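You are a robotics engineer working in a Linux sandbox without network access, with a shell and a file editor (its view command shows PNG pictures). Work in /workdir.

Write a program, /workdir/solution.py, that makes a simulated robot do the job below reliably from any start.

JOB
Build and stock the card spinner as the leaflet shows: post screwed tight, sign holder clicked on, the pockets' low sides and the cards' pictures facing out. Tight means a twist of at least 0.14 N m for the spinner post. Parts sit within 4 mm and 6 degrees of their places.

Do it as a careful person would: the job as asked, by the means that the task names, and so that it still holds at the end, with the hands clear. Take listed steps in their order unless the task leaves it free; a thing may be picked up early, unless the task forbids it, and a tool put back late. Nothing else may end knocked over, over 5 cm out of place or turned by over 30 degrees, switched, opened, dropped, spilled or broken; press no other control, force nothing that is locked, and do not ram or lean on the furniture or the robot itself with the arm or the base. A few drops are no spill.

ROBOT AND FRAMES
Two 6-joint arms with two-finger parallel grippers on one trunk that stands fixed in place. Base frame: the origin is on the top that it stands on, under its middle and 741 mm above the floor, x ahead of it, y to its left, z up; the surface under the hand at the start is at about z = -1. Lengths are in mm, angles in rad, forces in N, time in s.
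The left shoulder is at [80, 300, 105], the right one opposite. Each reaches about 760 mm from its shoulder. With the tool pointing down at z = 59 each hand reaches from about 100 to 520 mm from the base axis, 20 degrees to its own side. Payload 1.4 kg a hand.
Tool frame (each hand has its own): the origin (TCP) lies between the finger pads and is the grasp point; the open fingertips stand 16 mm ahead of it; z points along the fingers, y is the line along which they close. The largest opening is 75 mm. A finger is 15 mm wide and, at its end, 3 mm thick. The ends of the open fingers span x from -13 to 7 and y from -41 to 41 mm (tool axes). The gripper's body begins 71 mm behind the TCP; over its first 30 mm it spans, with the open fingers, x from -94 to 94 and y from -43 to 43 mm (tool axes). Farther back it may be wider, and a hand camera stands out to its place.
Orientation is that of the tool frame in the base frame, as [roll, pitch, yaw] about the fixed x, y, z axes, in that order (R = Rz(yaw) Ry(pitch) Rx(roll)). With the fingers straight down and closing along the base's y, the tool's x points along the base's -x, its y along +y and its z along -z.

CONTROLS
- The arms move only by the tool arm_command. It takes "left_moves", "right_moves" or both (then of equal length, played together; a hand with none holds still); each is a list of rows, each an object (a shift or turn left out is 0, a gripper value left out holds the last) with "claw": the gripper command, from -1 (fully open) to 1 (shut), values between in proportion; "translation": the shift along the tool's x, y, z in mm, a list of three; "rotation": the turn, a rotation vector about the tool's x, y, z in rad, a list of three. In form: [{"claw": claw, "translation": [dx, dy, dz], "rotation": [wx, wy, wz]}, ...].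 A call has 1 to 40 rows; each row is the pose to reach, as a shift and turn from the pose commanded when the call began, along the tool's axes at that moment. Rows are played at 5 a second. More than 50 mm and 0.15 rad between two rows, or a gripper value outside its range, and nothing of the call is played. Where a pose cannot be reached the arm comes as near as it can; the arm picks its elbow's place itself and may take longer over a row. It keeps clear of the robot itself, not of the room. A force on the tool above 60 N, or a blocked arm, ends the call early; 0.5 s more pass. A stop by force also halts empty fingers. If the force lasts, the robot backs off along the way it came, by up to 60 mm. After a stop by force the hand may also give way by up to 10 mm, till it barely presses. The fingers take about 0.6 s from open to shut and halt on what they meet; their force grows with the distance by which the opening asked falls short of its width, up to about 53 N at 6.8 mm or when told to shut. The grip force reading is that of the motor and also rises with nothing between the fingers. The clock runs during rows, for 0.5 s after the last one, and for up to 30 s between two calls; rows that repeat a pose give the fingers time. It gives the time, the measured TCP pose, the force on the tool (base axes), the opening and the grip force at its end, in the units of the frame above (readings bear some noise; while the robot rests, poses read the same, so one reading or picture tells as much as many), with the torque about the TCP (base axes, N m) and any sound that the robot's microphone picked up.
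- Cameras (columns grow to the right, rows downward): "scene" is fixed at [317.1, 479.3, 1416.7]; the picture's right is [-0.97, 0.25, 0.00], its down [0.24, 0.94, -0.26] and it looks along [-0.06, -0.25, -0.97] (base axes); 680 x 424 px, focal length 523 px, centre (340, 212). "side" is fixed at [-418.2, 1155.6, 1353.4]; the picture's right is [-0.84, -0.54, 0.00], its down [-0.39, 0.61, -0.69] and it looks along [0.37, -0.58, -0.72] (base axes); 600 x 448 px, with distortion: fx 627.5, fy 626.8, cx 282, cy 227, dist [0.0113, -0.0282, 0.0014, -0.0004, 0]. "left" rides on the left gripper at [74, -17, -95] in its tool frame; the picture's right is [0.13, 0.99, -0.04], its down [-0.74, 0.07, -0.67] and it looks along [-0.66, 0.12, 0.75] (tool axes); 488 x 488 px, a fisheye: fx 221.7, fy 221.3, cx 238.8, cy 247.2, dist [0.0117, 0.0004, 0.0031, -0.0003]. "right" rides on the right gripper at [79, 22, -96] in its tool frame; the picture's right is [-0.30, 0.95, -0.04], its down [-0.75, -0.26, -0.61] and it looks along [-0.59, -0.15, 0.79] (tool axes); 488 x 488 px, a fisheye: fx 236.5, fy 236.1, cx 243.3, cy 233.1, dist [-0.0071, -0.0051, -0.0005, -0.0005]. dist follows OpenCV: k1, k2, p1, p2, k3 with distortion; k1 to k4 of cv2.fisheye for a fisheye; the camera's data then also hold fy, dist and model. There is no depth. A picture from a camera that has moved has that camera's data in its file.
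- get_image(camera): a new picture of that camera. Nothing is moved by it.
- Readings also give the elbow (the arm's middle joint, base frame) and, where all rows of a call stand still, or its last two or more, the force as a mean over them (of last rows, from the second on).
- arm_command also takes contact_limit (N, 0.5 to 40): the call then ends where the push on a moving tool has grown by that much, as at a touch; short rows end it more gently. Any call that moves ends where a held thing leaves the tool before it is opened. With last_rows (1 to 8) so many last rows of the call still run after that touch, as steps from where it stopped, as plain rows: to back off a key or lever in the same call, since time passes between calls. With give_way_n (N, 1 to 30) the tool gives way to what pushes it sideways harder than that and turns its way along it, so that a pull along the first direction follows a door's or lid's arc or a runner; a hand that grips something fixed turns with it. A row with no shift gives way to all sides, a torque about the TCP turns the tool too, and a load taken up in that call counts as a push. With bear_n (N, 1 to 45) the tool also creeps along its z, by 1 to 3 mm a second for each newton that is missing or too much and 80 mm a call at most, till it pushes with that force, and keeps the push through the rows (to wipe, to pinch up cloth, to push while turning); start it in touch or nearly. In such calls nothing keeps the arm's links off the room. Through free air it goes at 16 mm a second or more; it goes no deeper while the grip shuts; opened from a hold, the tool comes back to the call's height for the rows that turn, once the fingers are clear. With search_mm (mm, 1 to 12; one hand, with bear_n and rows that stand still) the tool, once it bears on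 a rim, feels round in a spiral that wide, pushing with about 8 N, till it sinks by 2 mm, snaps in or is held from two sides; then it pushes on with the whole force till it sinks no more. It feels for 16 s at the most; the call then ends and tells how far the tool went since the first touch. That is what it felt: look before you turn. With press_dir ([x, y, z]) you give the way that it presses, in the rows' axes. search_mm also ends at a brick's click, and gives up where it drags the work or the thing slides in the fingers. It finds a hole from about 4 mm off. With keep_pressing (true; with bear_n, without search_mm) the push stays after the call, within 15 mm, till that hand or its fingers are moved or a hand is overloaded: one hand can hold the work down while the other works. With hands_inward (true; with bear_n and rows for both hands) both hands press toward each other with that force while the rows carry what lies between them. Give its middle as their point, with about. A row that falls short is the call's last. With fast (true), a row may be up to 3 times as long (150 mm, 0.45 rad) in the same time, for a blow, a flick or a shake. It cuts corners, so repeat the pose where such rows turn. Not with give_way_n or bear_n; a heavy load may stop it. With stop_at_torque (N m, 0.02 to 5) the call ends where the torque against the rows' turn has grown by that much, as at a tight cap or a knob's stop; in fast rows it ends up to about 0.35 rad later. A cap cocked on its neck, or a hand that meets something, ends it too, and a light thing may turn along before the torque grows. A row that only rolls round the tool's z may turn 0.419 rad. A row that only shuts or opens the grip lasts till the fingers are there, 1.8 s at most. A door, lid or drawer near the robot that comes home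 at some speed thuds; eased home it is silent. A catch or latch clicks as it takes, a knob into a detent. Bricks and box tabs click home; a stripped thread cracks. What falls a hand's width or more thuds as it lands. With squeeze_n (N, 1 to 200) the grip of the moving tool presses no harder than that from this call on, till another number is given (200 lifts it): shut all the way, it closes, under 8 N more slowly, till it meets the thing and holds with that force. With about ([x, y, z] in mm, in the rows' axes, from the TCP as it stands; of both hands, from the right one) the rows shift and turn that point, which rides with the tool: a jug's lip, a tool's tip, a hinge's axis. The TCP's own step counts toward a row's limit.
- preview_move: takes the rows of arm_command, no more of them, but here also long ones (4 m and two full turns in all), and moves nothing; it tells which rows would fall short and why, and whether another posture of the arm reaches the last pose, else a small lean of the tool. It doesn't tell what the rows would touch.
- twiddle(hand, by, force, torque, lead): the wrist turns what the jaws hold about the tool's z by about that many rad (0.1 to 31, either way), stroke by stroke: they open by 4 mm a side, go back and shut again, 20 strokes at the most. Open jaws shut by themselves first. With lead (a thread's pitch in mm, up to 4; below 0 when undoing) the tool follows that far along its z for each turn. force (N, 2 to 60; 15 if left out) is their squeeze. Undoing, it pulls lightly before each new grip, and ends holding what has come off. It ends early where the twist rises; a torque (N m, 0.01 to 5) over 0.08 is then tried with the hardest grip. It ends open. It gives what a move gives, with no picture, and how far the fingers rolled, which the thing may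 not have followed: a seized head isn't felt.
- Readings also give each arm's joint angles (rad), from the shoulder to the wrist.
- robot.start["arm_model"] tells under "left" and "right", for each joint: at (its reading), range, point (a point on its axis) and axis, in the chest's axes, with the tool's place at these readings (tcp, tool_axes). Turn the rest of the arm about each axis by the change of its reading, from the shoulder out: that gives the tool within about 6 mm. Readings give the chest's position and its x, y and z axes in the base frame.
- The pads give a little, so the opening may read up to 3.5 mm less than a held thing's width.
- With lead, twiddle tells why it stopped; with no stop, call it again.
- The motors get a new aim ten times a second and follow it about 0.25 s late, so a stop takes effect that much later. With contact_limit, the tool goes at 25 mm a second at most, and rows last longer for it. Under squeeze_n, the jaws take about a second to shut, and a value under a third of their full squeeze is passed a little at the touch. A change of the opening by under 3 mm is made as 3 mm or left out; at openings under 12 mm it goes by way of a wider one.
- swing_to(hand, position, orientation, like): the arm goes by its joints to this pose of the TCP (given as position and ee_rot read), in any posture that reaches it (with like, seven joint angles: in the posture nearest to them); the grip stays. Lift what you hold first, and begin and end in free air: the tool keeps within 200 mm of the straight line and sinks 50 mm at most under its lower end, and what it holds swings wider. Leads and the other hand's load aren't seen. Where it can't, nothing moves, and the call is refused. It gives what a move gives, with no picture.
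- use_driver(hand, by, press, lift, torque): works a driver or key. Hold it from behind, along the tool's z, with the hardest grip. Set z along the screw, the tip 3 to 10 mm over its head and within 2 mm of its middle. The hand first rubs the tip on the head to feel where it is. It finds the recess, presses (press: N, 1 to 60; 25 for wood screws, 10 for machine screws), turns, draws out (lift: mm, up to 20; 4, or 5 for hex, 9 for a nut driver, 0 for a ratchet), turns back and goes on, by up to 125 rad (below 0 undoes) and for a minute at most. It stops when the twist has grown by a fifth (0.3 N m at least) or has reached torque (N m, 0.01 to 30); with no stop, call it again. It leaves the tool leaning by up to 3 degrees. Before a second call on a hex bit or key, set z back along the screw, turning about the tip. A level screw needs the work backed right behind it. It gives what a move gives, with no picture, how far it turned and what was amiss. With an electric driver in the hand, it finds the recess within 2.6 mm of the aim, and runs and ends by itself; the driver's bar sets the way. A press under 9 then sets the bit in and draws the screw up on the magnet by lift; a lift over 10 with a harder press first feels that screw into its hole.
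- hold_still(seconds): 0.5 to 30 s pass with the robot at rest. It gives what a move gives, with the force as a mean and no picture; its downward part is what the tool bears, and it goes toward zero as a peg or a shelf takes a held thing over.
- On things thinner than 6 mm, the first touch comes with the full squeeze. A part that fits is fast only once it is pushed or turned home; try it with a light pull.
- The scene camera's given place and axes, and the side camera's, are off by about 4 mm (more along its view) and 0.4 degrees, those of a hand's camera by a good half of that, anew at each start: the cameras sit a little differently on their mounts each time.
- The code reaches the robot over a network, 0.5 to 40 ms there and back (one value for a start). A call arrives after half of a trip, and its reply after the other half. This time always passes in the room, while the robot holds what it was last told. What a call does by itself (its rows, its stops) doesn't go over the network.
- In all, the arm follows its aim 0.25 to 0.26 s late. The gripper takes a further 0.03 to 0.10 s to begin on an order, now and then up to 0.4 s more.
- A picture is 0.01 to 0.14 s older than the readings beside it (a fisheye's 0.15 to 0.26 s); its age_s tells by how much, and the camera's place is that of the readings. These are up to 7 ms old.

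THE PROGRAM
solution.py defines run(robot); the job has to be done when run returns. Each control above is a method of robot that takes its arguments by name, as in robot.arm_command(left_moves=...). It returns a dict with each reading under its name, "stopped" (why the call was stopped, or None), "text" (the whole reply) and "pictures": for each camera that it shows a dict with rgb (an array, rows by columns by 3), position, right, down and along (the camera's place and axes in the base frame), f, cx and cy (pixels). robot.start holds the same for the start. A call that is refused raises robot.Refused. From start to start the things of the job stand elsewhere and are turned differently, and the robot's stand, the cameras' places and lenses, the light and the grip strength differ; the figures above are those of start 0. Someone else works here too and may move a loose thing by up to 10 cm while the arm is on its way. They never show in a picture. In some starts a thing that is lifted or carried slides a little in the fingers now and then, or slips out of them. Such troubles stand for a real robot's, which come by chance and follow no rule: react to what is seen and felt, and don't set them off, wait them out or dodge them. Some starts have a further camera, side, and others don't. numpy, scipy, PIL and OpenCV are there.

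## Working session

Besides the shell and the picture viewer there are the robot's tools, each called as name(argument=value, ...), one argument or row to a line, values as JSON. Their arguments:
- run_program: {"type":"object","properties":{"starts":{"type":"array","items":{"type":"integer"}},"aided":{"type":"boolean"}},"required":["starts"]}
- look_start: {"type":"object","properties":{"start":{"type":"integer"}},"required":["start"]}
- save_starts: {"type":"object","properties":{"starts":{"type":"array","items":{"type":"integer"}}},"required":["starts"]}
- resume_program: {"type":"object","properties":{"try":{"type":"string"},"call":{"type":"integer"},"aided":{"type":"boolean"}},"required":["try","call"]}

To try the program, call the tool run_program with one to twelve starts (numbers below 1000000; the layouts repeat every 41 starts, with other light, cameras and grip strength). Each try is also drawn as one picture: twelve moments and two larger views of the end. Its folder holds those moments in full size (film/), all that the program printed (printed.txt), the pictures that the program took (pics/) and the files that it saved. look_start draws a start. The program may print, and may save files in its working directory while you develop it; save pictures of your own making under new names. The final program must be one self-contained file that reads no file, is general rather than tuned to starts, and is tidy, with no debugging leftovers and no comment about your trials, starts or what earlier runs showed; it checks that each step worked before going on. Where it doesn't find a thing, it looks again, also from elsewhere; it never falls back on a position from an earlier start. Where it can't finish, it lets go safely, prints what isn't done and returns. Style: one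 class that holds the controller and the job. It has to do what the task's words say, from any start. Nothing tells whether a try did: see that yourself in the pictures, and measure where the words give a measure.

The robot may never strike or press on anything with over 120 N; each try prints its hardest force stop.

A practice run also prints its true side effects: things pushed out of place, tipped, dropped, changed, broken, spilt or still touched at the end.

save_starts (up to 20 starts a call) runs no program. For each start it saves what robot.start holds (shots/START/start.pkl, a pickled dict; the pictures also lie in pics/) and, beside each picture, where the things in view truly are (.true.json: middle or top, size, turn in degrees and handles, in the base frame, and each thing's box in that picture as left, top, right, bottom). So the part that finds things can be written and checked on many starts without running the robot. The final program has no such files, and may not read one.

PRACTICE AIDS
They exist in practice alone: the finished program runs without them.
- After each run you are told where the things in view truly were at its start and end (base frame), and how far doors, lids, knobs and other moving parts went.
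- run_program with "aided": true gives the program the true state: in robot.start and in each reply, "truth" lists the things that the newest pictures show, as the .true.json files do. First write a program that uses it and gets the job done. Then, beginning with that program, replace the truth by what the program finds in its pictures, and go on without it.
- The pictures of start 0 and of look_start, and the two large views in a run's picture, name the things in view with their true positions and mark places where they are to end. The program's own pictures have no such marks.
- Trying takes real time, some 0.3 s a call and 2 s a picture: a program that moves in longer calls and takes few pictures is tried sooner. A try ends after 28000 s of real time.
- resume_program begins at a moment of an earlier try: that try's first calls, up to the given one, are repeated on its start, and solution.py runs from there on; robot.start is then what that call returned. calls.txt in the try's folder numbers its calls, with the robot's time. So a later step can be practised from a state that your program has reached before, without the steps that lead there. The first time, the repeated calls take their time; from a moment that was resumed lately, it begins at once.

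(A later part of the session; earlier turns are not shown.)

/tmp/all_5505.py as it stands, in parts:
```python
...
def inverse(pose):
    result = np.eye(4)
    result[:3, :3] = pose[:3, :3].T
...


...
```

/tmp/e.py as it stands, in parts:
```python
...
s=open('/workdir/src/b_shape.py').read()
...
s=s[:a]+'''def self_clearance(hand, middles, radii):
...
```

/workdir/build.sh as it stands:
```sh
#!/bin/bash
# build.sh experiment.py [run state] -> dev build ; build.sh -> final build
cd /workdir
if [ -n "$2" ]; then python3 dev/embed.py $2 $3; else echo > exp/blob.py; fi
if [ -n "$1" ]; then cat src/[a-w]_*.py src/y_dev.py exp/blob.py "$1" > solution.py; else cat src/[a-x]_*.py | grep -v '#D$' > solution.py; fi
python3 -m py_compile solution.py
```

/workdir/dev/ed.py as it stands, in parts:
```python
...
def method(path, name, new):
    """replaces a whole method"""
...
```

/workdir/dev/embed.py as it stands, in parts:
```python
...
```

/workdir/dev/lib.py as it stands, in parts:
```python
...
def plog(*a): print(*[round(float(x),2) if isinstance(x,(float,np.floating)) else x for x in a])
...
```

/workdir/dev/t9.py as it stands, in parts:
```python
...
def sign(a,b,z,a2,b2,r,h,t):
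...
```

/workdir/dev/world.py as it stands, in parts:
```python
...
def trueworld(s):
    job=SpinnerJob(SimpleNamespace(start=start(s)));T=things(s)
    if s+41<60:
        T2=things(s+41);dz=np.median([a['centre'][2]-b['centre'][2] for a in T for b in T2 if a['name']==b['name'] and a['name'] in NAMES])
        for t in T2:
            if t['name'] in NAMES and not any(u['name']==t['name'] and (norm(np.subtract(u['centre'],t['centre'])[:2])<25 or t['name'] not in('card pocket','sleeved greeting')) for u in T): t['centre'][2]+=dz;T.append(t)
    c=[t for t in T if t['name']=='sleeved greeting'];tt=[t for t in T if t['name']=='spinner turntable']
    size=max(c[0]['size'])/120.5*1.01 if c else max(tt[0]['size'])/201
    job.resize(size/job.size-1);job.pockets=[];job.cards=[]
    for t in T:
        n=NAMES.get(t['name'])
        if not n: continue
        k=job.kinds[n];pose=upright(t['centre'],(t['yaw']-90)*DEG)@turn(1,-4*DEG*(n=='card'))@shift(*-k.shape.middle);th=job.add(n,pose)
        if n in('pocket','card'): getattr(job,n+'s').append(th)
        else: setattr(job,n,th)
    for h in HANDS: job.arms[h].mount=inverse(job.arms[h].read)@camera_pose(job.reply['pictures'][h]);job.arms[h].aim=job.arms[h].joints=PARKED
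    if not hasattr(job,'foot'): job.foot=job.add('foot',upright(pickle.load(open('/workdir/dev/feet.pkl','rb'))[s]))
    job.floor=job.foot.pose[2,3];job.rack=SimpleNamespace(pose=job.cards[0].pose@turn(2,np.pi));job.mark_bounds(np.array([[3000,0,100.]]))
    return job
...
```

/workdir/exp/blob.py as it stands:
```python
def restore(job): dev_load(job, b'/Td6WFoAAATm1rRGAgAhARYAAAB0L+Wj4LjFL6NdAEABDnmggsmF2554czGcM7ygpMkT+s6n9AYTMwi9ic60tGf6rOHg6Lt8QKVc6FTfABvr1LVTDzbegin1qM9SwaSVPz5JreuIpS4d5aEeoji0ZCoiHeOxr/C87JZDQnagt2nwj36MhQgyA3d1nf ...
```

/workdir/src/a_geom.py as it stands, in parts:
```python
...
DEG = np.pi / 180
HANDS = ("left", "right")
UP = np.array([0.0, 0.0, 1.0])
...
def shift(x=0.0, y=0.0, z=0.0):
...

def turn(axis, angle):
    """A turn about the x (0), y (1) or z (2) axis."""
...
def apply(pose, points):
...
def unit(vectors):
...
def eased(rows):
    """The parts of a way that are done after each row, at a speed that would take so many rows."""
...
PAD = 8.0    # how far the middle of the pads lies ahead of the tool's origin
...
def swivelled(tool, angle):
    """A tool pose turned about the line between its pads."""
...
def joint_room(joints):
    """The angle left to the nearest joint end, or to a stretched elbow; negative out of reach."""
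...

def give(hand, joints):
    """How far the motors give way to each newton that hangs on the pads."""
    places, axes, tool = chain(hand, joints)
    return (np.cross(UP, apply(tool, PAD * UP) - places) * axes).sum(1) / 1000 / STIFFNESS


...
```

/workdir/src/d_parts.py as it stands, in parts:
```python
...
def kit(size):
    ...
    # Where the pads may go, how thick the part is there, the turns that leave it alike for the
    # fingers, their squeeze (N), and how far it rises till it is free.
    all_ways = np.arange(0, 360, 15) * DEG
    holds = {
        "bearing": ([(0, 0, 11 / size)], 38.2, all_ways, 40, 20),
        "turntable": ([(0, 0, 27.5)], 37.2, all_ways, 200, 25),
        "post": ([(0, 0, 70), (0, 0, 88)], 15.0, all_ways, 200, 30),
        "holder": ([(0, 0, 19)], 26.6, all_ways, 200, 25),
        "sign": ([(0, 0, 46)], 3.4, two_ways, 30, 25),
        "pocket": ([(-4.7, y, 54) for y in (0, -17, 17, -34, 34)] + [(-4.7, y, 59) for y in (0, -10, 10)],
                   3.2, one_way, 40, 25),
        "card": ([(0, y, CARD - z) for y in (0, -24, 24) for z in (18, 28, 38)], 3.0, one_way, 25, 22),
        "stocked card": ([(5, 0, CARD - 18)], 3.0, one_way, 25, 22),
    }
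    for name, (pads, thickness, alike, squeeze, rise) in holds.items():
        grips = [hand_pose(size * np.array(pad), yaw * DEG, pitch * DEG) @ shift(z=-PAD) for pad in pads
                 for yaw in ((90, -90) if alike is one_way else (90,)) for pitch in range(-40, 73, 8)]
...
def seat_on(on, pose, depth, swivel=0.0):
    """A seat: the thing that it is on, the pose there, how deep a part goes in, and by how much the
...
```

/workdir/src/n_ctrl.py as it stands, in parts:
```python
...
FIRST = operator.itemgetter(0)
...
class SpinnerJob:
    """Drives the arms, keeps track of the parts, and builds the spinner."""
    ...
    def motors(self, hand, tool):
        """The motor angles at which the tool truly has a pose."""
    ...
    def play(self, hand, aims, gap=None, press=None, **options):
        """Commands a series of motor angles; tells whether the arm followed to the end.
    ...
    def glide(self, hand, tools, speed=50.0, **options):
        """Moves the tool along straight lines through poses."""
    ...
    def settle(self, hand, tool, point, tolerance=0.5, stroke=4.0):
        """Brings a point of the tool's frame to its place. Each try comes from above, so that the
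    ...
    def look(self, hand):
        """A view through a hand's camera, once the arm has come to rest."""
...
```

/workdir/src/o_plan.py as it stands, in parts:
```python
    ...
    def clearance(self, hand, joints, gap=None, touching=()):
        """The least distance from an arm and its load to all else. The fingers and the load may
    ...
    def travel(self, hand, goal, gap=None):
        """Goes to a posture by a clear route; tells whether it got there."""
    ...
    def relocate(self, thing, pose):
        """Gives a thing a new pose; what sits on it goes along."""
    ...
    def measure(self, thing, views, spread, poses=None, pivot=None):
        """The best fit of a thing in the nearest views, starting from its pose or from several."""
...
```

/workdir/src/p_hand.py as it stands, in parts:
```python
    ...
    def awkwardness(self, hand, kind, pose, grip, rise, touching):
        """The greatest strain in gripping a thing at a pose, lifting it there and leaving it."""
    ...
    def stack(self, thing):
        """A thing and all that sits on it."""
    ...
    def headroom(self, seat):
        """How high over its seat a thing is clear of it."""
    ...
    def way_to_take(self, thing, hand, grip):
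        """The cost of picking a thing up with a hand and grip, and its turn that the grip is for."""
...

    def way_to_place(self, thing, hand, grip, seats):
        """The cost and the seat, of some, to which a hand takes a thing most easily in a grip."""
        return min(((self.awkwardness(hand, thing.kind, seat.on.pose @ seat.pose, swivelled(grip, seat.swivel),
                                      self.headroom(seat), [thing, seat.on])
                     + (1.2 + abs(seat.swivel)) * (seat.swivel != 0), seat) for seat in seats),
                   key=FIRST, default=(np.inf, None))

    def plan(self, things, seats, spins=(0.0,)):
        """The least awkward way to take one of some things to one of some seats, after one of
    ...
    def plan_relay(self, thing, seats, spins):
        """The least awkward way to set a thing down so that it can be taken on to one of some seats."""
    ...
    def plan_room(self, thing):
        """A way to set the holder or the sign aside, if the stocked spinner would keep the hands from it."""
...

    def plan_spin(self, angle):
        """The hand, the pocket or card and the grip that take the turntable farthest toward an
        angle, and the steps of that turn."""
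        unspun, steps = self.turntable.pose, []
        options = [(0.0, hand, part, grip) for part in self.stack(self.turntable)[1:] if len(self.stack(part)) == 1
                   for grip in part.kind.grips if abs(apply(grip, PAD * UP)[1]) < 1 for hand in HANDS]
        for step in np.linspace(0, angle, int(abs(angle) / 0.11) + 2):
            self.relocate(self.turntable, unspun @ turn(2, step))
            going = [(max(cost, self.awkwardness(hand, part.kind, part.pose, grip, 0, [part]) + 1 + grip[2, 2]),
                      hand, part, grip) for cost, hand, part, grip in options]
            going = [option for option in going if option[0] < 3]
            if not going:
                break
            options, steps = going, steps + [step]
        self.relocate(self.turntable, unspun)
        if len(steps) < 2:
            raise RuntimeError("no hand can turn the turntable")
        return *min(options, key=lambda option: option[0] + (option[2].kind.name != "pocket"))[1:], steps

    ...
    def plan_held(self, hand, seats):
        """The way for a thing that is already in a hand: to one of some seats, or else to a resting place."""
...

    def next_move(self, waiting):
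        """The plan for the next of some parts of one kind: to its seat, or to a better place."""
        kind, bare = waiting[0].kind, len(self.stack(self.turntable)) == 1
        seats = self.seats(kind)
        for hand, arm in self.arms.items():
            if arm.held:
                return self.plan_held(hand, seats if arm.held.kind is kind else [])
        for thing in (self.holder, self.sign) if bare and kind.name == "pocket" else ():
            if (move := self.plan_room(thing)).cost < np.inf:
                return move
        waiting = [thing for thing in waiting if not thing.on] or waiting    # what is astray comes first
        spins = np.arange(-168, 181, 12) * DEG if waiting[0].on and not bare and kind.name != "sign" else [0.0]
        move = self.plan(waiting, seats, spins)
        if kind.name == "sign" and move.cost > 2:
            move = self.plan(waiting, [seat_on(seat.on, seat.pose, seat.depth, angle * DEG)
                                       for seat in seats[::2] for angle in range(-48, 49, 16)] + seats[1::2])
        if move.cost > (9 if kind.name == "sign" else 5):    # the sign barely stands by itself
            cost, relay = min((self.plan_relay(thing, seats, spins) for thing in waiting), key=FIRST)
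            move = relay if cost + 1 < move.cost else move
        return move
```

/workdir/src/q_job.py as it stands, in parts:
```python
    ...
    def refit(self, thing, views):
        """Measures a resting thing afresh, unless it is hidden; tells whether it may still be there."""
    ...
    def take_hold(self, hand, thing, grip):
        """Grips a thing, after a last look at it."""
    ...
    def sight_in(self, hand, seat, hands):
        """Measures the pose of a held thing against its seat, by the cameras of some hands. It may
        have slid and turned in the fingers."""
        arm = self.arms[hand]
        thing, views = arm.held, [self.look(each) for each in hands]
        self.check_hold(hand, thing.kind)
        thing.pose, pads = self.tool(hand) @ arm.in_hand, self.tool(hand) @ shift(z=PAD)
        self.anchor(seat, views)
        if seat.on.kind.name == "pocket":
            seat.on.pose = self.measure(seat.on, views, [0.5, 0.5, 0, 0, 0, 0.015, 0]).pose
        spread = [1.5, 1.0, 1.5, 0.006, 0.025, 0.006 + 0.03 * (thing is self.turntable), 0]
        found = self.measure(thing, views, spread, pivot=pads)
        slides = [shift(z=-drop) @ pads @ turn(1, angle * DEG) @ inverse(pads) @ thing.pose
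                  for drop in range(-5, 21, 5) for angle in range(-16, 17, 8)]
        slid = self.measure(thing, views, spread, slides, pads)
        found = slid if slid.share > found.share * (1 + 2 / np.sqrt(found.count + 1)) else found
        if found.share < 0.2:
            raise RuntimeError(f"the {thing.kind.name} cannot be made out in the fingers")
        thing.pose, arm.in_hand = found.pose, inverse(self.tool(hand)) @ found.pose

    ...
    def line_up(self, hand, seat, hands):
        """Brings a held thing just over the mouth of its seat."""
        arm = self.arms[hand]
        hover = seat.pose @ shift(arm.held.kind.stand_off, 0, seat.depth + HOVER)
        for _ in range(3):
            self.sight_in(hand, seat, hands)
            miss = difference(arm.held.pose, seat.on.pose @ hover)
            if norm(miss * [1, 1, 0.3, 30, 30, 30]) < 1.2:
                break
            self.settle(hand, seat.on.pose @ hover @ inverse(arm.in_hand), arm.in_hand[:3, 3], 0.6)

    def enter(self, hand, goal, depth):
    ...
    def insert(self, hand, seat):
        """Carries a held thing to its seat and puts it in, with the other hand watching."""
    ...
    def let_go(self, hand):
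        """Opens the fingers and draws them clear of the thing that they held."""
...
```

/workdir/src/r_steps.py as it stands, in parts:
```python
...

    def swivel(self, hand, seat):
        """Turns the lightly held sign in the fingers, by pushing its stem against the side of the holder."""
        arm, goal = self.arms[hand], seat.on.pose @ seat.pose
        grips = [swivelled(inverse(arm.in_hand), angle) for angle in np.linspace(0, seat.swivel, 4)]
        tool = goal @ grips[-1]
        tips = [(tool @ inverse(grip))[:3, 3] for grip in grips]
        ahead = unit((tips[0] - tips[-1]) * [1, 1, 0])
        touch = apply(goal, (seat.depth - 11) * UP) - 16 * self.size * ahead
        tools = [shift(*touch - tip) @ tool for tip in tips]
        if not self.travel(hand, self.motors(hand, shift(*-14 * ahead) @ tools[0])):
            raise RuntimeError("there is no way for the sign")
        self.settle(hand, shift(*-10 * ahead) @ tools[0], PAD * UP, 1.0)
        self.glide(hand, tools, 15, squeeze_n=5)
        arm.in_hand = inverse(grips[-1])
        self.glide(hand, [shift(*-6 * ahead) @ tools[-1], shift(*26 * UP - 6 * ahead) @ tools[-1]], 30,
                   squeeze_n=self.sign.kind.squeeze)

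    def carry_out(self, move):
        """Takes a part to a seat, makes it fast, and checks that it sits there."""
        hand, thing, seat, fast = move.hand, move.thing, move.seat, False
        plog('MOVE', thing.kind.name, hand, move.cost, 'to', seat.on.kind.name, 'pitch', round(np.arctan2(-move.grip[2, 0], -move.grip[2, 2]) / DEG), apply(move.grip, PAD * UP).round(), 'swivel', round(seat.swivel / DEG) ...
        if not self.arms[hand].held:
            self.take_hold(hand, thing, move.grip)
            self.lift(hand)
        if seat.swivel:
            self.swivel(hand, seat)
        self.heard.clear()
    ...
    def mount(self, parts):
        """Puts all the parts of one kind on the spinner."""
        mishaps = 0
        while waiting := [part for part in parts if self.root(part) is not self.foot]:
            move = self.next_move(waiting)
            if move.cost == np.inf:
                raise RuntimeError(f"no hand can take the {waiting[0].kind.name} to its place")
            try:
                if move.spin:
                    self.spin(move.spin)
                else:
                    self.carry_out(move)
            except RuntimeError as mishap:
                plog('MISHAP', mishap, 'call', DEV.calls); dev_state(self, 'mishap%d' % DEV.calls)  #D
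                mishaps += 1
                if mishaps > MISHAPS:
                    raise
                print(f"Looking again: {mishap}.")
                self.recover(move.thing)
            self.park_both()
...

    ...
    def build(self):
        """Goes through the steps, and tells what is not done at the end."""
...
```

```bash
cd /workdir && python3 - <<'E'
import sys; sys.path.insert(0,'/workdir/dev'); from ed import *
sub('a_geom.py','''def give(hand, joints):
    """How far the motors give way to each newton that hangs on the pads."""''','''def give(hand, joints, way=-UP):
    """How far the motors give way to each newton that hangs on the pads, or pushes them another way."""''')
sub('a_geom.py','np.cross(UP, apply(tool, PAD * UP) - places)','np.cross(apply(tool, PAD * UP) - places, way)')
method('p_hand.py','plan','''    def spun_for(self, thing):
        """What is turned to bring a part within reach: the sign itself in its cup, or else the turntable."""
        return thing if thing is self.sign else self.turntable

    def plan(self, things, seats, spins=(0.0,)):
        """The least awkward way to take one of some things to one of some seats, after one of some spins."""
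        spun, spinning = self.spun_for(things[0]), len(spins) > 1
        best, unspun, placings = SimpleNamespace(cost=np.inf), spun.pose, {}
        self.relocate(spun, shift(z=-1000 * spinning) @ unspun)    # as if spun out of the way
        ways = [(0 if spinning and thing is spun else self.way_to_take(thing, hand, grip)[0], thing, hand, grip)
                for thing in things for grip in thing.kind.grips for hand in HANDS]
        for spin in sorted(spins, key=abs):
            self.relocate(spun, unspun @ turn(2, spin))
            toil, placings = (0.8 + 0.2 * abs(spin)) * (spin != 0), placings if spun is self.sign else {}
            for least, thing, hand, grip in sorted(ways, key=FIRST):
                if least + toil >= best.cost:
                    break
                if (hand, id(grip)) not in placings:
                    placings[hand, id(grip)] = self.way_to_place(thing, hand, grip, seats)
                placing, seat = placings[hand, id(grip)]
                if least + toil + placing < best.cost:
                    taking, angle = self.way_to_take(thing, hand, grip)
                    if taking + toil + placing < best.cost:
                        seat = seat_on(seat.on, seat.pose @ turn(2, -angle), seat.depth, seat.swivel)
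                        best = SimpleNamespace(cost=taking + toil + placing, thing=thing, hand=hand, spin=spin,
                                               seat=seat, grip=turn(2, angle) @ grip)
        self.relocate(spun, unspun)
        return best
''')
method('p_hand.py','plan_spin','''    def plan_spin(self, spun, angle):
        """The hand, the part and the grip that turn a thing farthest toward an angle, and the steps of that turn."""
        unspun, steps = spun.pose, []
        options = [(0.0, hand, part, turn(2, alike) @ grip) for part in self.stack(spun) if len(self.stack(part)) == 1
                   for grip in part.kind.grips if abs(apply(grip, PAD * UP)[1]) < 1
                   for alike in part.kind.alike for hand in HANDS]
        for step in np.linspace(0, angle, int(abs(angle) / 0.11) + 2):
            self.relocate(spun, unspun @ turn(2, step))
            going = [(max(cost, self.awkwardness(hand, part.kind, part.pose, grip, 0, [part]) + 1 + grip[2, 2]),
                      hand, part, grip) for cost, hand, part, grip in options]
            going = [option for option in going if option[0] < (4.5 if spun is self.sign else 3)]
            if not going:
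                break
            options, steps = going, steps + [step]
        self.relocate(spun, unspun)
        return *min(options, key=lambda option: option[0] + (option[2].kind.name != "pocket"))[1:], steps

    def seats_for(self, thing):
        """The free seats for a part; the sign may be turned in the fingers on the way."""
        seats = self.seats(thing.kind)
        return seats + [seat_on(seat.on, seat.pose, seat.depth, angle * DEG)
                        for seat in seats[::2] for angle in (-48, -32, -16, 16, 32, 48) if thing is self.sign]
''')
sub('p_hand.py','(1.2 + abs(seat.swivel))','(3 + 2 * abs(seat.swivel))')
method('p_hand.py','next_move','''    def next_move(self, waiting):
        """The plan for the next of some parts of one kind: to its seat, or to a better place."""
        kind, bare = waiting[0].kind, len(self.stack(self.turntable)) == 1
        seats, spins = self.seats_for(waiting[0]), [0.0]
        for hand, arm in self.arms.items():
            if arm.held:
                return self.plan_held(hand, seats if arm.held.kind is kind else [])
        for thing in (self.holder, self.sign) if bare and kind.name == "pocket" else ():
            if (move := self.plan_room(thing)).cost < np.inf:
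                return move
        waiting = [thing for thing in waiting if not thing.on] or waiting    # what is astray comes first
        if kind.name == "sign":
            spins += self.plan_spin(self.sign, 1.6)[3][3::2] + self.plan_spin(self.sign, -1.6)[3][3::2]
        elif waiting[0].on and not bare:
            spins = np.arange(-168, 181, 12) * DEG
        move = self.plan(waiting, seats, spins)
        if move.cost > (15 if kind.name == "sign" else 5):    # the sign barely stands by itself
            cost, relay = min((self.plan_relay(thing, self.seats(kind), spins) for thing in waiting), key=FIRST)
            move = relay if cost + 1 < move.cost else move
        return move
''')
method('r_steps.py','spin','''    def spin(self, spun, angle):
        """Turns the turntable, by a pocket or a card on it, or the sign in its cup toward an angle."""
        hand, part, grip, steps = self.plan_spin(spun, angle)
        if len(steps) < 2:
            raise RuntimeError(f"no hand can turn the {spun.kind.name}")
        plog('SPIN', hand, part.kind.name, angle / DEG, steps[-1] / DEG)  #D
        self.take_hold(hand, part, grip)
        grip = inverse(spun.pose) @ self.tool(hand)
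        tools = [spun.pose @ turn(2, step) @ grip for step in steps[-1] * eased(1.5 * len(steps))]
        self.play(hand, [self.motors(hand, shift(*self.arms[hand].bias) @ tool) for tool in tools], press=1.5)
        self.relocate(spun, spun.pose @ turn(2, steps[-1]))
        self.let_go(hand)
        self.refit(spun, [self.look(hand)])
''')
method('r_steps.py','swivel','''    def swivel(self, hand, seat):
        """Turns the lightly held sign upright in the fingers: its stem's end rests against the side
        of the holder, and the hand pushes on round that point as hard as it takes."""
        arm, goal = self.arms[hand], seat.on.pose @ seat.pose
        grip = swivelled(inverse(arm.in_hand), seat.swivel)
        ahead = unit((goal @ grip @ arm.in_hand - goal)[:3, 3] * [1, 1, 0])
        tool = shift(*(seat.depth - 13) * UP - 16 * self.size * ahead) @ goal @ grip
        length, slant, force = apply(grip, PAD * UP)[2], abs(seat.swivel), 0.5

        def leaning(angle, back=0.0):
            return shift(*length * (np.cos(angle) - 1) * UP - (length * np.sin(angle) + back) * ahead) @ tool

        if not self.travel(hand, self.motors(hand, leaning(slant, 14))):
            raise RuntimeError("there is no way for the sign")
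        self.settle(hand, leaning(slant, 8), PAD * UP, 1.0)
        while slant > -force * DEG and force < 5:
            joints = self.motors(hand, shift(*arm.bias) @ leaning(slant - 3 * DEG))
            way = np.cos(slant / 2) * ahead + np.sin(slant / 2) * UP
            self.play(hand, [joints + force * give(hand, joints, way)] * 2, squeeze_n=2)
            behind = (apply(tool, PAD * UP) - apply(self.tool(hand), PAD * UP)) @ ahead
            before, slant = slant, min(slant, np.arcsin(np.clip(behind / length, -1, 1)))
            force += 0.4 * (before - slant < 2 * DEG)
            plog('SWIVEL', slant / DEG, force)  #D
        arm.in_hand = inverse(swivelled(grip, -np.sign(seat.swivel) * (slant + force * DEG)))
        self.glide(hand, [leaning(slant, 6), shift(z=28) @ leaning(slant, 8)], 30, squeeze_n=self.sign.kind.squeeze)
''')
sub('r_steps.py','self.spin(move.spin)','self.spin(self.spun_for(move.thing), move.spin)')
sub('d_parts.py','"sign": ([(0, 0, 46)]','"sign": ([(0, 0, 53)]')
sub('q_job.py','''        slides = [shift(z=-drop) @ pads @ turn(1, angle * DEG) @ inverse(pads) @ thing.pose
                  for drop in range(-5, 21, 5) for angle in range(-16, 17, 8)]
        slid = self.measure(thing, views, spread, slides, pads)
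        found = slid if slid.share > found.share * (1 + 2 / np.sqrt(found.count + 1)) else found
        if found.share < 0.2:
''','''        for most in (16, 48):
            slides = [shift(z=-drop) @ pads @ turn(1, angle * DEG) @ inverse(pads) @ thing.pose
                      for drop in range(-5, 21, 5) for angle in range(-most, most + 1, 8)]
            slid = self.measure(thing, views, spread, slides, pads)
            found = slid if slid.share > found.share * (1 + 2 / np.sqrt(found.count + 1)) else found
            if found.share > 0.38:
                break
        if found.share < 0.28:
''')
sub('q_job.py','''            self.settle(hand, seat.on.pose @ hover @ inverse(arm.in_hand), arm.in_hand[:3, 3], 0.6)
''','''            tool = seat.on.pose @ hover @ inverse(arm.in_hand)
            joints = self.motors(hand, tool)
            if joint_room(joints) < -0.04 or self.clearance(hand, joints, touching=[arm.held, seat.on]) < -7:
                raise RuntimeError(f"the {arm.held.kind.name} has turned in the fingers")
            self.settle(hand, tool, arm.in_hand[:3, 3], 0.6)
''')
E
grep -n "^UP\|UP =" src/a_geom.py; sed -n '/def travel/,/def viewpoints/p' src/o_plan.py; ./build.sh exp/e13.py 043_start245 holder1
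```

```text
20:UP = np.array([0.0, 0.0, 1.0])
    def travel(self, hand, goal, gap=None):
        """Goes to a posture by a clear route; tells whether it got there."""
        arm, postures = self.arms[hand], self.route(hand, goal)
        plog('route', hand, postures and len(postures), goal)  #D
        arm.bias = np.zeros(3)
        return bool(postures) and self.follow(hand, postures, 0.7 if arm.held else 1.0, gap=gap)

    def berth(self, hand):
        """An arm's raised posture, swung as far aside as there is room."""
        postures = [(PARKED + [swing, 0, 0, 0, 0, 0]) * MIRROR[hand] for swing in (0.9, 0.6, 0.3)]
        return next((joints for joints in postures if self.clearance(hand, joints, OPEN) > 28), PARKED)

    def park(self, hand):
        """Takes an arm up and out of the way."""
        berth = self.berth(hand)
        if norm(self.arms[hand].aim - berth) > 0.05:
            self.travel(hand, berth)

    # ------------------------------------------------------------------------ finding the parts

    def viewpoints(self, hand, points, distance, bodies, avoid=(), height=0.8):
043_start245 call 1055
```

resume_program(
  try="043_start245",
  call=1055,
  aided=true,
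)

```text
start 245: the program ran to its end; ended at 1936 s after 71 calls; force stops 0; side effects: none; picture: runs/046_start245/film.png
truly, at the start (base frame, mm): thrust bearing middle [49.0, 505.0, 8.0], turned -131.0 degrees; spinner turntable middle [70.0, 656.0, 21.0], turned 165.0 degrees; oval sign middle [194.0, 572.0, 33.0], turned -59.0 degrees; card pocket middle [146.0, 147.0, 35.0], turned 106.0 degrees; sleeved greeting middle [178.0, 47.0, 66.0], turned -74.0 degrees; card pocket middle [188.0, 158.0, 35.0], turned 106.0 degrees; sleeved greeting middle [219.0, 59.0, 66.0], turned -74.0 degrees; card pocket middle [229.0, 170.0, 35.0], turned -73.0 degrees; sleeved greeting middle [261.0, 71.0, 66.0], turned -74.0 degrees; card pocket middle [270.0, 182.0, 35.0], turned 106.0 degrees; sleeved greeting middle [302.0, 82.0, 66.0], turned -74.0 degrees; card pocket middle [312.0, 194.0, 35.0], turned 106.0 degrees; sleeved greeting middle [344.0, 94.0, 66.0], turned -74.0 degrees; spinner post middle [123.0, 553.0, 57.0], turned 46.0 degrees; sign holder middle [97.0, 524.0, 17.0], turned 11.0 degrees; card spinner leaflet middle [446.0, 366.0, 128.0], turned -82.0 degrees
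truly, at the end (base frame, mm): spinner turntable middle [247.0, 396.0, 41.0], turned 145.0 degrees; oval sign middle [247.0, 396.0, 204.0], turned -150.0 degrees; card pocket middle [316.0, 376.0, 62.0], turned 73.0 degrees; sleeved greeting middle [177.0, 370.0, 96.0], turned -71.0 degrees; card pocket middle [249.0, 324.0, 62.0], turned 1.0 degrees; sleeved greeting middle [288.0, 456.0, 96.0], turned 146.0 degrees; card pocket middle [288.0, 456.0, 62.0], turned 146.0 degrees; sleeved greeting middle [200.0, 455.0, 96.0], turned -143.0 degrees; card pocket middle [178.0, 372.0, 62.0], turned -71.0 degrees; sleeved greeting middle [318.0, 377.0, 96.0], turned 73.0 degrees; card pocket middle [203.0, 454.0, 62.0], turned -143.0 degrees; sleeved greeting middle [249.0, 325.0, 96.0], turned 1.0 degrees; spinner post middle [247.0, 396.0, 117.0], turned 161.0 degrees; sign holder middle [247.0, 396.0, 176.0], turned -5.0 degrees; tea towel middle [295.0, -210.0, 16.0], its own corners [[330.0, -333.0, -4.0], [343.0, -185.0, -3.0], [245.0, -128.0, -4.0], [221.0, -301.0, -4.0]], 22% lying open; card spinner leaflet middle [446.0, 366.0, 128.0], turned -82.0 degrees
The spinner is built and stocked.
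```

```bash
cd /workdir && grep -E "MOVE|SPIN|SWIVEL|spin<|fit.*sign|MISHAP|DONE|PECK|HOME|Error" runs/046_start245/trace.txt | sed 's/share \[\([0-9. ]\{20,\}\)\] /share.. /' | cut -c1-150
```

```text
SPIN left sign 18.33 18.33
fit 0 sign [1058] share [0.45] 95 d [ 0.   0.4  0.1 -0.  -0.  -0.1] err [-4.8 -0.2 -0.6] yaw -0 tilt 0.0/0
  1065 l spin<mount 9 [188.9 572.2  59. ] lag [ 1.6 -0.5  2.7] F [0 1 5] Tz -0.01 gap 3.1 32.0 t 1834.7
fit 1 sign [1071] share [0.39] 98 d [-0.2  0.5  0.  -0.  -0.  -0.2] err [-5.3  1.  -0.5] yaw -0 tilt 0.0/1
MOVE sign left 0.63 to holder pitch 32 [ 0.  0. 49.] swivel 0 call 1072 t 1844.2
fit 2 sign [1075] share [0.42] 102 d [ 1.1  0.6  0.2 -0.   0.  -0. ] err [-4.   1.2 -0.4] yaw -0 tilt 0.0/0
fit 3 sign [1086, 1088] share [0.42] 166 d [ 0.9  0.1 -2.3 -0.   0.5  0. ] err [-5.  -0.1  0. ] yaw 0 tilt 0.6/0
fit 4 sign [1086, 1088] share.. 172 d [ 0.5  0.1  0.1  0.1 -2.2  0. ] err [-5.1 -0.2 -1.8] yaw 0 tilt 5.8/0
fit 5 sign [1094, 1096] share [0.42] 171 d [ 0.1 -0.1 -0.7  0.  -0.5 -0. ] err [-6.   0.3  1.2] yaw 0 tilt 0.6/0
fit 6 sign [1094, 1096] share.. 173 d [-2.7  0.1 -3.2  0.1  1.4 -0.1] err [-5.8  0.6 -0.1] yaw 0 tilt 1.3/0
fit 7 sign [1101, 1103] share [0.38] 171 d [-0.1 -0.1  0.5  0.  -0.  -0. ] err [-5.   0.2  0.4] yaw -0 tilt 0.1/0
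fit 8 sign [1101, 1103] share.. 174 d [-2.8 -0.  -1.7  0.   2.1  0. ] err [-4.8  0.4 -1.3] yaw -0 tilt 2.2/0
PECK sign [np.float64(0.2), np.float64(-0.6)] [-0.2 -0.4  5.1] aim 5.37 mouth 14.37
HOME [-0.2 -1.  -3. ] 2.42
fit 9 sign [1122, 1124] share [0.5] 174 d [ 0.3 -0.  -0.5 -0.1  0.1 -0.1] err [-5.2 -0.9  1.1] yaw -0 tilt 0.1/0
fit 10 sign [1122, 1124] share [0.48 0.25 0.24 0.2 ] 174 d [ 0.3 -0.1 -5.2  0.1  0.1 -0.1] err [-5.3 -1.   1.4] yaw -0 tilt 0.1/0
DONE sign 0.5 174 0.48 [ 0.3 -0.  -0.5 -0.1  0.1 -0.1] err [-5.4 -0.6  1.6] yaw -0 tilt 0.0/0 set()
```

```bash
cd /workdir && cat > exp/e15.py <<'E'
def experiment(job):
    restore(job); job.plan_spin=lambda *a:(0,0,0,[]); 
    f=job.seats_for; job.seats_for=lambda t:[s for s in f(t) if abs(s.swivel)>0.8 or job.arms['left'].held]
    job.build()
E
./build.sh exp/e15.py 043_start245 holder1
```

```text
043_start245 call 1055
```

resume_program(
  try="043_start245",
  call=1055,
  aided=true,
)

```text
start 245: the program crashed; ended at 1867 s after 33 calls; force stops 0; side effects: sp sign is still touched; picture: runs/047_start245/film.png
truly, at the start (base frame, mm): thrust bearing middle [49.0, 505.0, 8.0], turned -131.0 degrees; spinner turntable middle [70.0, 656.0, 21.0], turned 165.0 degrees; oval sign middle [194.0, 572.0, 33.0], turned -59.0 degrees; card pocket middle [146.0, 147.0, 35.0], turned 106.0 degrees; sleeved greeting middle [178.0, 47.0, 66.0], turned -74.0 degrees; card pocket middle [188.0, 158.0, 35.0], turned 106.0 degrees; sleeved greeting middle [219.0, 59.0, 66.0], turned -74.0 degrees; card pocket middle [229.0, 170.0, 35.0], turned -73.0 degrees; sleeved greeting middle [261.0, 71.0, 66.0], turned -74.0 degrees; card pocket middle [270.0, 182.0, 35.0], turned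 106.0 degrees; sleeved greeting middle [302.0, 82.0, 66.0], turned -74.0 degrees; card pocket middle [312.0, 194.0, 35.0], turned 106.0 degrees; sleeved greeting middle [344.0, 94.0, 66.0], turned -74.0 degrees; spinner post middle [123.0, 553.0, 57.0], turned 46.0 degrees; sign holder middle [97.0, 524.0, 17.0], turned 11.0 degrees; card spinner leaflet middle [446.0, 366.0, 128.0], turned -82.0 degrees
truly, at the end (base frame, mm): spinner turntable middle [247.0, 396.0, 41.0], turned 145.0 degrees; oval sign middle [333.0, 434.0, 236.0], turned -166.0 degrees; card pocket middle [316.0, 376.0, 62.0], turned 73.0 degrees; sleeved greeting middle [177.0, 370.0, 96.0], turned -71.0 degrees; card pocket middle [249.0, 324.0, 62.0], turned 1.0 degrees; sleeved greeting middle [288.0, 456.0, 96.0], turned 146.0 degrees; card pocket middle [288.0, 456.0, 62.0], turned 146.0 degrees; sleeved greeting middle [200.0, 455.0, 96.0], turned -143.0 degrees; card pocket middle [178.0, 372.0, 62.0], turned -71.0 degrees; sleeved greeting middle [318.0, 377.0, 96.0], turned 73.0 degrees; card pocket middle [203.0, 454.0, 62.0], turned -143.0 degrees; sleeved greeting middle [249.0, 325.0, 96.0], turned 1.0 degrees; spinner post middle [247.0, 396.0, 117.0], turned 161.0 degrees; sign holder middle [247.0, 396.0, 176.0], turned -5.0 degrees; card spinner leaflet middle [446.0, 366.0, 128.0], turned -82.0 degrees; pocket rack middle [243.0, 121.0, 9.0], turned -74.0 degrees
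urred:

Traceback (most recent call last):
  File "solution.py", line 1993, in build
    self.mount(parts)
    ~~~~~~~~~~^^^^^^^
  File "solution.py", line 1952, in mount
    plog('MISHAP', mishap, 'call', DEV.calls); dev_state(self, 'mishap%d' % DEV.calls)  #D
                                               ~~~~~~~~~^^^^^^^^^^^^^^^^^^^^^^^^^^^^^^
  File "solution.py", line 2037, in dev_state
    pickle.dump({k: v for k, v in vars(job).items() if k not in ('robot', 'reply')}, open('state_%s.pkl' % tag, 'wb'))
    ~~~~~~~~~~~^^^^^^^^^^^^^^^^^^^^^^^^^^^^^^^^^^^^^^^^^^^^^^^^^^^^^^^^^^^^^^^^^^^^^^^^^^^^^^^^^^^^^^^^^^^^^^^^^^^^^^^
AttributeError: Can't get local object 'experiment.<locals>.<lambda>'

During handling of the above exception, another exception occurred:

Traceback (most recent call last):
  File "solution.py", line 2058, in run
    try: experiment(job)
         ~~~~~~~~~~^^^^^
  File "solution.py", line 2070, in experiment
    job.build()
    ~~~~~~~~~^^
  File "solution.py", line 1997, in build
    plog(traceback.format_exc()); dev_state(self, 'fail')  #D
                                  ~~~~~~~~~^^^^^^^^^^^^^^
  File "solution.py", line 2037, in dev_state
    pickle.dump({k: v for k, v in vars(job).items() if k not in ('robot', 'reply')}, open('state_%s.pkl' % tag, 'wb'))
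    ~~~~~~~~~~~^^^^^^^^^^^^^^^^^^^^^^^^^^^^^^^^^^^^^^^^^^^^^^^^^^^^^^^^^^^^^^^^^^^^^^^^^^^^^^^^^^^^^^^^^^^^^^^^^^^^^^^
AttributeError: Can't get local object 'experiment.<locals>.<lambda>'

During handling of the above exception, another exception occurred:

Traceback (most recent call last):
  File "solution.py", line 2059, in run
    except Exception: plog(traceback.format_exc()); print(traceback.format_exc().splitlines()[-1]); dev_state(job, 'fail'); dev_save(job); [job.look(h) for h in HANDS]
                                                                                                    ~~~~~~~~~^^^^^^^^^^^^^
  File "solution.py", line 2037, in dev_state
    pickle.dump({k: v for k, v in vars(job).items() if k not in ('robot', 'reply')}, open('state_%s.pkl' % tag, 'wb'))
    ~~~~~~~~~~~^^^^^^^^^^^^^^^^^^^^^^^^^^^^^^^^^^^^^^^^^^^^^^^^^^^^^^^^^^^^^^^^^^^^^^^^^^^^^^^^^^^^^^^^^^^^^^^^^^^^^^^
AttributeError: Can't get local object 'experiment.<locals>.<lambda>'
```

```bash
cd /workdir && grep -E "SWIVEL" runs/047_start245/trace.txt | cut -c7- | tr '\n' ';'; grep -E "MOVE|SPIN|fit.*sign|MISHAP|DONE|PECK|HOME|Error" runs/047_start245/trace.txt | sed 's/share \[\([0-9. ]\{20,\}\)\] /share.. /' | cut -c1-150; grep "swivel<" runs/047_start245/trace.txt | awk 'NR%4==0' | cut -c1-120
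```

```text
 44.01 0.5; 43.29 0.9; 43.15 1.3; 42.81 1.7; 42.81 2.1; 41.93 2.5; 41.58 2.9; 41.43 3.3; 40.76 3.7; 38.36 3.7; 38.05 4.1; 37.14 4.5; 36.15 4.9; 35.23 5.3;MOVE sign left 4.86 to holder pitch -8 [ 0.  0. 49.] swivel -48 call 1055 t 1818.1
fit 0 sign [1058] share [0.38] 95 d [-0.1  0.4  0.1 -0.  -0.  -0.1] err [-4.9 -0.2 -0.6] yaw -0 tilt 0.0/0
fit 1 sign [1086, 1088] share [0.41] 143 d [ 0.5 -0.  -4.3 -0.1 -0.8 -0.2] err [-5.5 -0.   1.3] yaw 2 tilt 21.4/22
fit 2 sign [1086, 1088] share.. 142 d [ 2.4 -0.4 -0.9 -0.1 -0.8 -0.2] err [-6.1 -0.4  2.4] yaw 2 tilt 21.4/22
MISHAP the sign has turned in the fingers call 1088
    raise RuntimeError(f"the {arm.held.kind.name} has turned in the fingers")
RuntimeError: the sign has turned in the fingers
    plog('MISHAP', mishap, 'call', DEV.calls); dev_state(self, 'mishap%d' % DEV.calls)  #D
AttributeError: Can't get local object 'experiment.<locals>.<lambda>'
    raise RuntimeError(f"the {arm.held.kind.name} has turned in the fingers")
RuntimeError: the sign has turned in the fingers
    plog('MISHAP', mishap, 'call', DEV.calls); dev_state(self, 'mishap%d' % DEV.calls)  #D
AttributeError: Can't get local object 'experiment.<locals>.<lambda>'
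AttributeError: Can't get local object 'experiment.<locals>.<lambda>'
  1071 l swivel<carry_out 2 [191.4 383.1 218.3] lag [-5.9 -5.3 -4.8] F [-2 -1 -1] Tz -0.02 gap 3.8 5.1 t 1844.6
  1075 l swivel<carry_out 2 [192.2 383.5 219.1] lag [-13.2  -8.1 -10.6] F [-2 -2 -1] Tz 0.01 gap 3.8 5.8 t 1848.3
  1079 l swivel<carry_out 2 [194.9 384.  221. ] lag [-17.4 -11.5 -14.7] F [-4 -1  0] Tz -0.01 gap 3.8 5.6 t 1851.9
```

```bash
cd /workdir && awk '/MOVE sign/{f=1} f' runs/041_start235/trace.txt | grep -v "anchor\|^stack" | sed 's/share \[\([0-9. ]\{20,\}\)\] /share.. /' | cut -c1-140 | head -34; grep -h "MOVE sign" runs/0[34]*/trace.txt | grep -v "to holder"; grep -l "MOVE sign.*to [br]" runs/*/trace.txt
```

```text
MOVE sign left 0.42 to board pitch -16 [ 0.  0. 43.] call 1107 t 1970.6
route left 1 [ 0.31  0.41 -0.03  1.35 -0.18 -0.86]
  1108 l follow<travel 11 [375.5 332.7  90.3] lag [1.4 1.5 2. ] F [2 1 1] Tz -0.03 gap 17.3 0.0 t 1978.1
fit 152 sign [1110] share [0.38] 99 d [-0.9 -0.6  0.   0.  -0.   0.4] err [-3.6 -0.6 -0.4] yaw 0 tilt 0.0/0
   settle [-0.9 -0.4 -0.9] bias [0. 0. 0.]
  1112 l glide<take_hold 6 [373.9 330.6  57.3] lag [ 0.8 -0.4  2.6] F [-1 -1  0] Tz -0.03 gap 17.3 0.0 t 1982.2
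   settle [-1.2 -0.5 -2.7] [-0.6  0.2  1.1] bias [-1.2 -0.5 -2.7]
  1115 l move_fingers<take_hold 4 [374.4 330.3  49. ] lag [ 2.6 -0.2  1.1] F [0 0 1] Tz -0.02 gap 3.2 30.4 t 1986.8
  1116 l glide<lift 6 [373.7 329.6  68.6] lag [ 1.5 -1.3 -2.8] F [ 0  0 -2] Tz 0.0 gap 3.2 31.0 t 1988.5
route left 1 [ 0.65  0.28  0.22  1.08 -0.19 -1.69]
  1117 l follow<travel 15 [376.1 435.1  61.3] lag [ 1.1 -3.4 -1.8] F [1 0 0] Tz -0.01 gap 3.2 30.8 t 1992.0
   settle [-3.2  2.2 -1.7] [0.8 0.4 0.9] bias [-3.2  2.2 -1.7]
  1120 l glide<slide_home 5 [372.5 438.1  49.2] lag [ 2.  -2.5  1.8] F [0 0 0] Tz 0.0 gap 3.2 30.9 t 1996.2
  1121 l glide<slide_home 2 [371.9 438.9  48.3] lag [ 1.4 -1.7  0.9] F [0 0 3] Tz 0.03 gap 3.2 30.4 t 1997.1
HOME [-1.   1.1 -3. ] 2.42
  1122 l let_go<carry_out 1 [372.8 439.1  49.1] lag [ 2.5 -2.   1.7] F [0 1 2] Tz -0.02 gap 3.2 30.3 t 1997.8
  1123 l let_go<carry_out 1 [372.5 438.9  49.1] lag [ 0.9 -1.7  0.6] F [-1  0  0] Tz 0.03 gap 3.2 30.9 t 1998.5
  1124 l move_fingers<let_go 4 [372.5 438.9  49.1] lag [ 0.9 -1.7  0.6] F [ 0 -1  0] Tz 0.01 gap 17.3 0.1 t 2000.0
  1125 l glide<let_go 6 [366.8 447.9  83.1] lag [ 0.9 -0.6 -3.8] F [ 0  0 -1] Tz -0.02 gap 17.3 0.1 t 2001.7
fit 153 sign [1127, 1129] share [0.14] 82 d [ 1.4  0.5 -0.1 -0.1  1.2 -0.2] err [-33.2  -4.1  26.4] yaw 35 tilt 6.1/111
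fit 154 sign [1127, 1129] share [0.14] 81 d [ 1.8  0.2 -0.4  0.1  1.4 -0.2] err [-32.1  -4.   31.1] yaw 35 tilt 6.3/111
DONE sign 0.14 82 0.14 [ 1.4  0.5 -0.1 -0.1  1.2 -0.2] err [-34.3  -5.8  26.6] yaw 35 tilt 5.1/111 set()
MISHAP the sign is not in its seat call 1129
STATE mishap1129 1129
  1130 l move_fingers<recover 4 [367.2 448.2  83.6] lag [ 1.3 -0.2 -3.3] F [1 0 1] Tz 0.0 gap 31.3 0.0 t 2005.3
  1131 r move_fingers<recover 4 [ 236.8 -353.7  313.5] lag [ 2.4 -1.8  2.8] F [0 2 0] Tz 0.0 gap 75.1 0.0 t 2006.7
route left 1 [ 0.9  -0.55 -0.05  1.4   0.    0.  ]
  1132 l follow<travel 16 [178.6 434.3 303.6] lag [ 3.6 -2.9 -2.2] F [ 1 -2  1] Tz 0.06 gap 31.3 0.1 t 2010.4
route left 2 [-0.83 -0.03  0.01  1.34  0.54 -1.24]
  1133 l follow<travel 17 [297.7 117.7 194.7] lag [ 0.6 -2.2  0.6] F [-1  4 -2] Tz -0.03 gap 74.5 0.0 t 2015.6
route left 1 [-0.26 -0.68  0.5   0.87 -0.17  0.69]
  1136 l follow<travel 16 [299.6 235.8 220.5] lag [ 0.2 -0.3 -1.2] F [1 0 0] Tz 0.01 gap 74.5 0.0 t 2021.0
route left 1 [-0.13  0.32 -0.46  1.42 -0.3   0.71]
  1139 l follow<travel 7 [427.4 227.5 202.7] lag [ 0.5 -1.7 -0.1] F [-2  0 -2] Tz 0.0 gap 74.5 0.0 t 2024.5
MOVE sign left 0.88 to board pitch -16 [ 0.  0. 44.] call 1201 t 2714.8
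MOVE sign left 1.81 to board pitch -16 [ 0.  0. 45.] call 1099 t 1969.2
MOVE sign left 0.42 to board pitch -16 [ 0.  0. 43.] call 1107 t 1970.6
runs/026_start0/trace.txt
runs/031_start192/trace.txt
runs/041_start206/trace.txt
runs/041_start235/trace.txt
```

```bash
cd /workdir && python3 - <<'E'
import sys; sys.path.insert(0,'/workdir/dev'); from ed import *
sub('d_parts.py','"sign": ([(0, 0, 53)]','"sign": ([(0, 0, 46), (0, 0, 61)]')
method('p_hand.py','way_to_take','''    def is_shallow(self, kind, grip):
        """Whether a grip has the edge of a pocket or the sign by the fingertips alone."""
        return kind.thickness < 6 and apply(grip, PAD * UP)[2] > kind.shape.corners[:, 2].max() - 6

    def way_to_take(self, thing, hand, grip):
        """The cost of picking a thing up with a hand and grip, and its turn that the grip is for."""
        kind, off_middle = thing.kind, apply(grip, PAD * UP)[1]
        strain, angle = min((self.awkwardness(hand, kind, thing.pose @ turn(2, angle), grip, kind.rise, [thing]), angle)
                            for angle in kind.alike)
        return strain + 2.5 * (1 + grip[2, 2]) + (off_middle / 30) ** 2 + 1.5 * self.is_shallow(kind, grip), angle
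''')
method('p_hand.py','way_to_place','''    def way_to_place(self, thing, hand, grip, seats):
        """The cost and the seat, of some, to which a hand takes a thing most easily in a grip."""
        swivelling = 2 if self.is_shallow(thing.kind, grip) else 10
        return min(((self.awkwardness(hand, thing.kind, seat.on.pose @ seat.pose, swivelled(grip, seat.swivel),
                                      self.headroom(seat), [thing, seat.on])
                     + (swivelling + 2 * abs(seat.swivel)) * (seat.swivel != 0), seat) for seat in seats),
                   key=FIRST, default=(np.inf, None))
''')
E
cat > exp/e15.py <<'E'
def experiment(job):
    restore(job); SpinnerJob.plan_spin=lambda *a:(0,0,0,[]); 
    f=SpinnerJob.seats_for; SpinnerJob.seats_for=lambda j,t:[s for s in f(j,t) if abs(s.swivel)>0.8 or job.arms['left'].held]
    job.build()
E
./build.sh exp/e15.py 043_start245 holder1
```

```text
043_start245 call 1055
```

resume_program(
  try="043_start245",
  call=1055,
  aided=true,
)

```text
start 245: the program ran to its end; ended at 1908 s after 64 calls; force stops 0; side effects: none; picture: runs/048_start245/film.png
truly, at the start (base frame, mm): thrust bearing middle [49.0, 505.0, 8.0], turned -131.0 degrees; spinner turntable middle [70.0, 656.0, 21.0], turned 165.0 degrees; oval sign middle [194.0, 572.0, 33.0], turned -59.0 degrees; card pocket middle [146.0, 147.0, 35.0], turned 106.0 degrees; sleeved greeting middle [178.0, 47.0, 66.0], turned -74.0 degrees; card pocket middle [188.0, 158.0, 35.0], turned 106.0 degrees; sleeved greeting middle [219.0, 59.0, 66.0], turned -74.0 degrees; card pocket middle [229.0, 170.0, 35.0], turned -73.0 degrees; sleeved greeting middle [261.0, 71.0, 66.0], turned -74.0 degrees; card pocket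 middle [270.0, 182.0, 35.0], turned 106.0 degrees; sleeved greeting middle [302.0, 82.0, 66.0], turned -74.0 degrees; card pocket middle [312.0, 194.0, 35.0], turned 106.0 degrees; sleeved greeting middle [344.0, 94.0, 66.0], turned -74.0 degrees; spinner post middle [123.0, 553.0, 57.0], turned 46.0 degrees; sign holder middle [97.0, 524.0, 17.0], turned 11.0 degrees; card spinner leaflet middle [446.0, 366.0, 128.0], turned -82.0 degrees
truly, at the end (base frame, mm): spinner turntable middle [247.0, 396.0, 41.0], turned 145.0 degrees; oval sign middle [247.0, 396.0, 204.0], turned -164.0 degrees; card pocket middle [316.0, 376.0, 62.0], turned 73.0 degrees; sleeved greeting middle [177.0, 370.0, 96.0], turned -71.0 degrees; card pocket middle [249.0, 324.0, 62.0], turned 1.0 degrees; sleeved greeting middle [288.0, 456.0, 96.0], turned 146.0 degrees; card pocket middle [288.0, 456.0, 62.0], turned 146.0 degrees; sleeved greeting middle [200.0, 455.0, 96.0], turned -143.0 degrees; card pocket middle [178.0, 372.0, 62.0], turned -71.0 degrees; sleeved greeting middle [318.0, 377.0, 96.0], turned 73.0 degrees; card pocket middle [203.0, 454.0, 62.0], turned -143.0 degrees; sleeved greeting middle [249.0, 325.0, 96.0], turned 1.0 degrees; spinner post middle [247.0, 396.0, 117.0], turned 161.0 degrees; sign holder middle [247.0, 396.0, 176.0], turned -5.0 degrees; tea towel middle [295.0, -210.0, 16.0], its own corners [[330.0, -333.0, -4.0], [343.0, -185.0, -3.0], [245.0, -128.0, -4.0], [221.0, -301.0, -4.0]], 22% lying open; card spinner leaflet middle [446.0, 366.0, 128.0], turned -82.0 degrees
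The spinner is built and stocked.
```

```bash
cd /workdir && grep -E "SWIVEL" runs/048_start245/trace.txt | cut -c7- | tr '\n' ';'; grep -E "MOVE|SPIN|fit.*sign|MISHAP|DONE|PECK|HOME|Error" runs/048_start245/trace.txt | sed 's/share \[\([0-9. ]\{20,\}\)\] /share.. /' | cut -c1-150
```

```text
 44.47 0.5; 43.69 0.9; 43.22 1.3; 43.08 1.7; 41.94 2.1; 41.89 2.5; 41.58 2.9; 40.88 3.3; 38.49 3.3; 35.65 3.3; 33.89 3.7; 29.89 3.7; 26.18 3.7; 20.77 3.7; 16.25 3.7; 9.14 3.7; -0.2 3.7; -10.9 3.7;MOVE sign left 5.37 to holder pitch -8 [ 0.  0. 57.] swivel -48 call 1055 t 1818.1
fit 0 sign [1058] share [0.46] 96 d [-0.2  0.4  0.  -0.   0.  -0. ] err [-5.  -0.3 -0.6] yaw -0 tilt 0.0/0
fit 1 sign [1090, 1092] share [0.33] 178 d [-2.8  0.6  0.1 -0.2  0.2  0. ] err [-0.   1.5 -1.9] yaw 0 tilt 0.4/3
fit 2 sign [1090, 1092] share.. 177 d [ 1.6  0.3  1.8  0.1 -1.4 -0.1] err [-4.6 -0.2 -1.1] yaw -0 tilt 6.8/3
fit 3 sign [1097, 1099] share [0.46] 180 d [ 0.3 -0.  -0.3  0.  -0.4 -0.1] err [-4.2  0.1 -1.5] yaw -0 tilt 0.4/4
fit 4 sign [1097, 1099] share.. 180 d [ 0.3 -0.  -0.3  0.  -0.4 -0.1] err [-4.2  0.1 -1.5] yaw -0 tilt 0.4/4
PECK sign [np.float64(0.4), np.float64(0.2)] [-0.1  0.6  8.4] aim 5.37 mouth 14.37
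HOME [-1.5 -0.7 -4. ] 2.42
fit 5 sign [1115, 1117] share [0.51] 183 d [ 0.1  0.  -0.5  0.   0.1  0.6] err [-4.   0.3 -2. ] yaw -0 tilt 0.1/0
fit 6 sign [1115, 1117] share [0.46 0.2  0.2  0.2 ] 183 d [-2.4  0.1 -5.2  0.4 -1.1 -0.3] err [-5.   3.1 -1.7] yaw -1 tilt 1.1/0
DONE sign 0.51 183 0.46 [ 0.1  0.  -0.5  0.   0.1  0.6] err [-4.1  0.4 -1.5] yaw -1 tilt 0.0/0 set()
```

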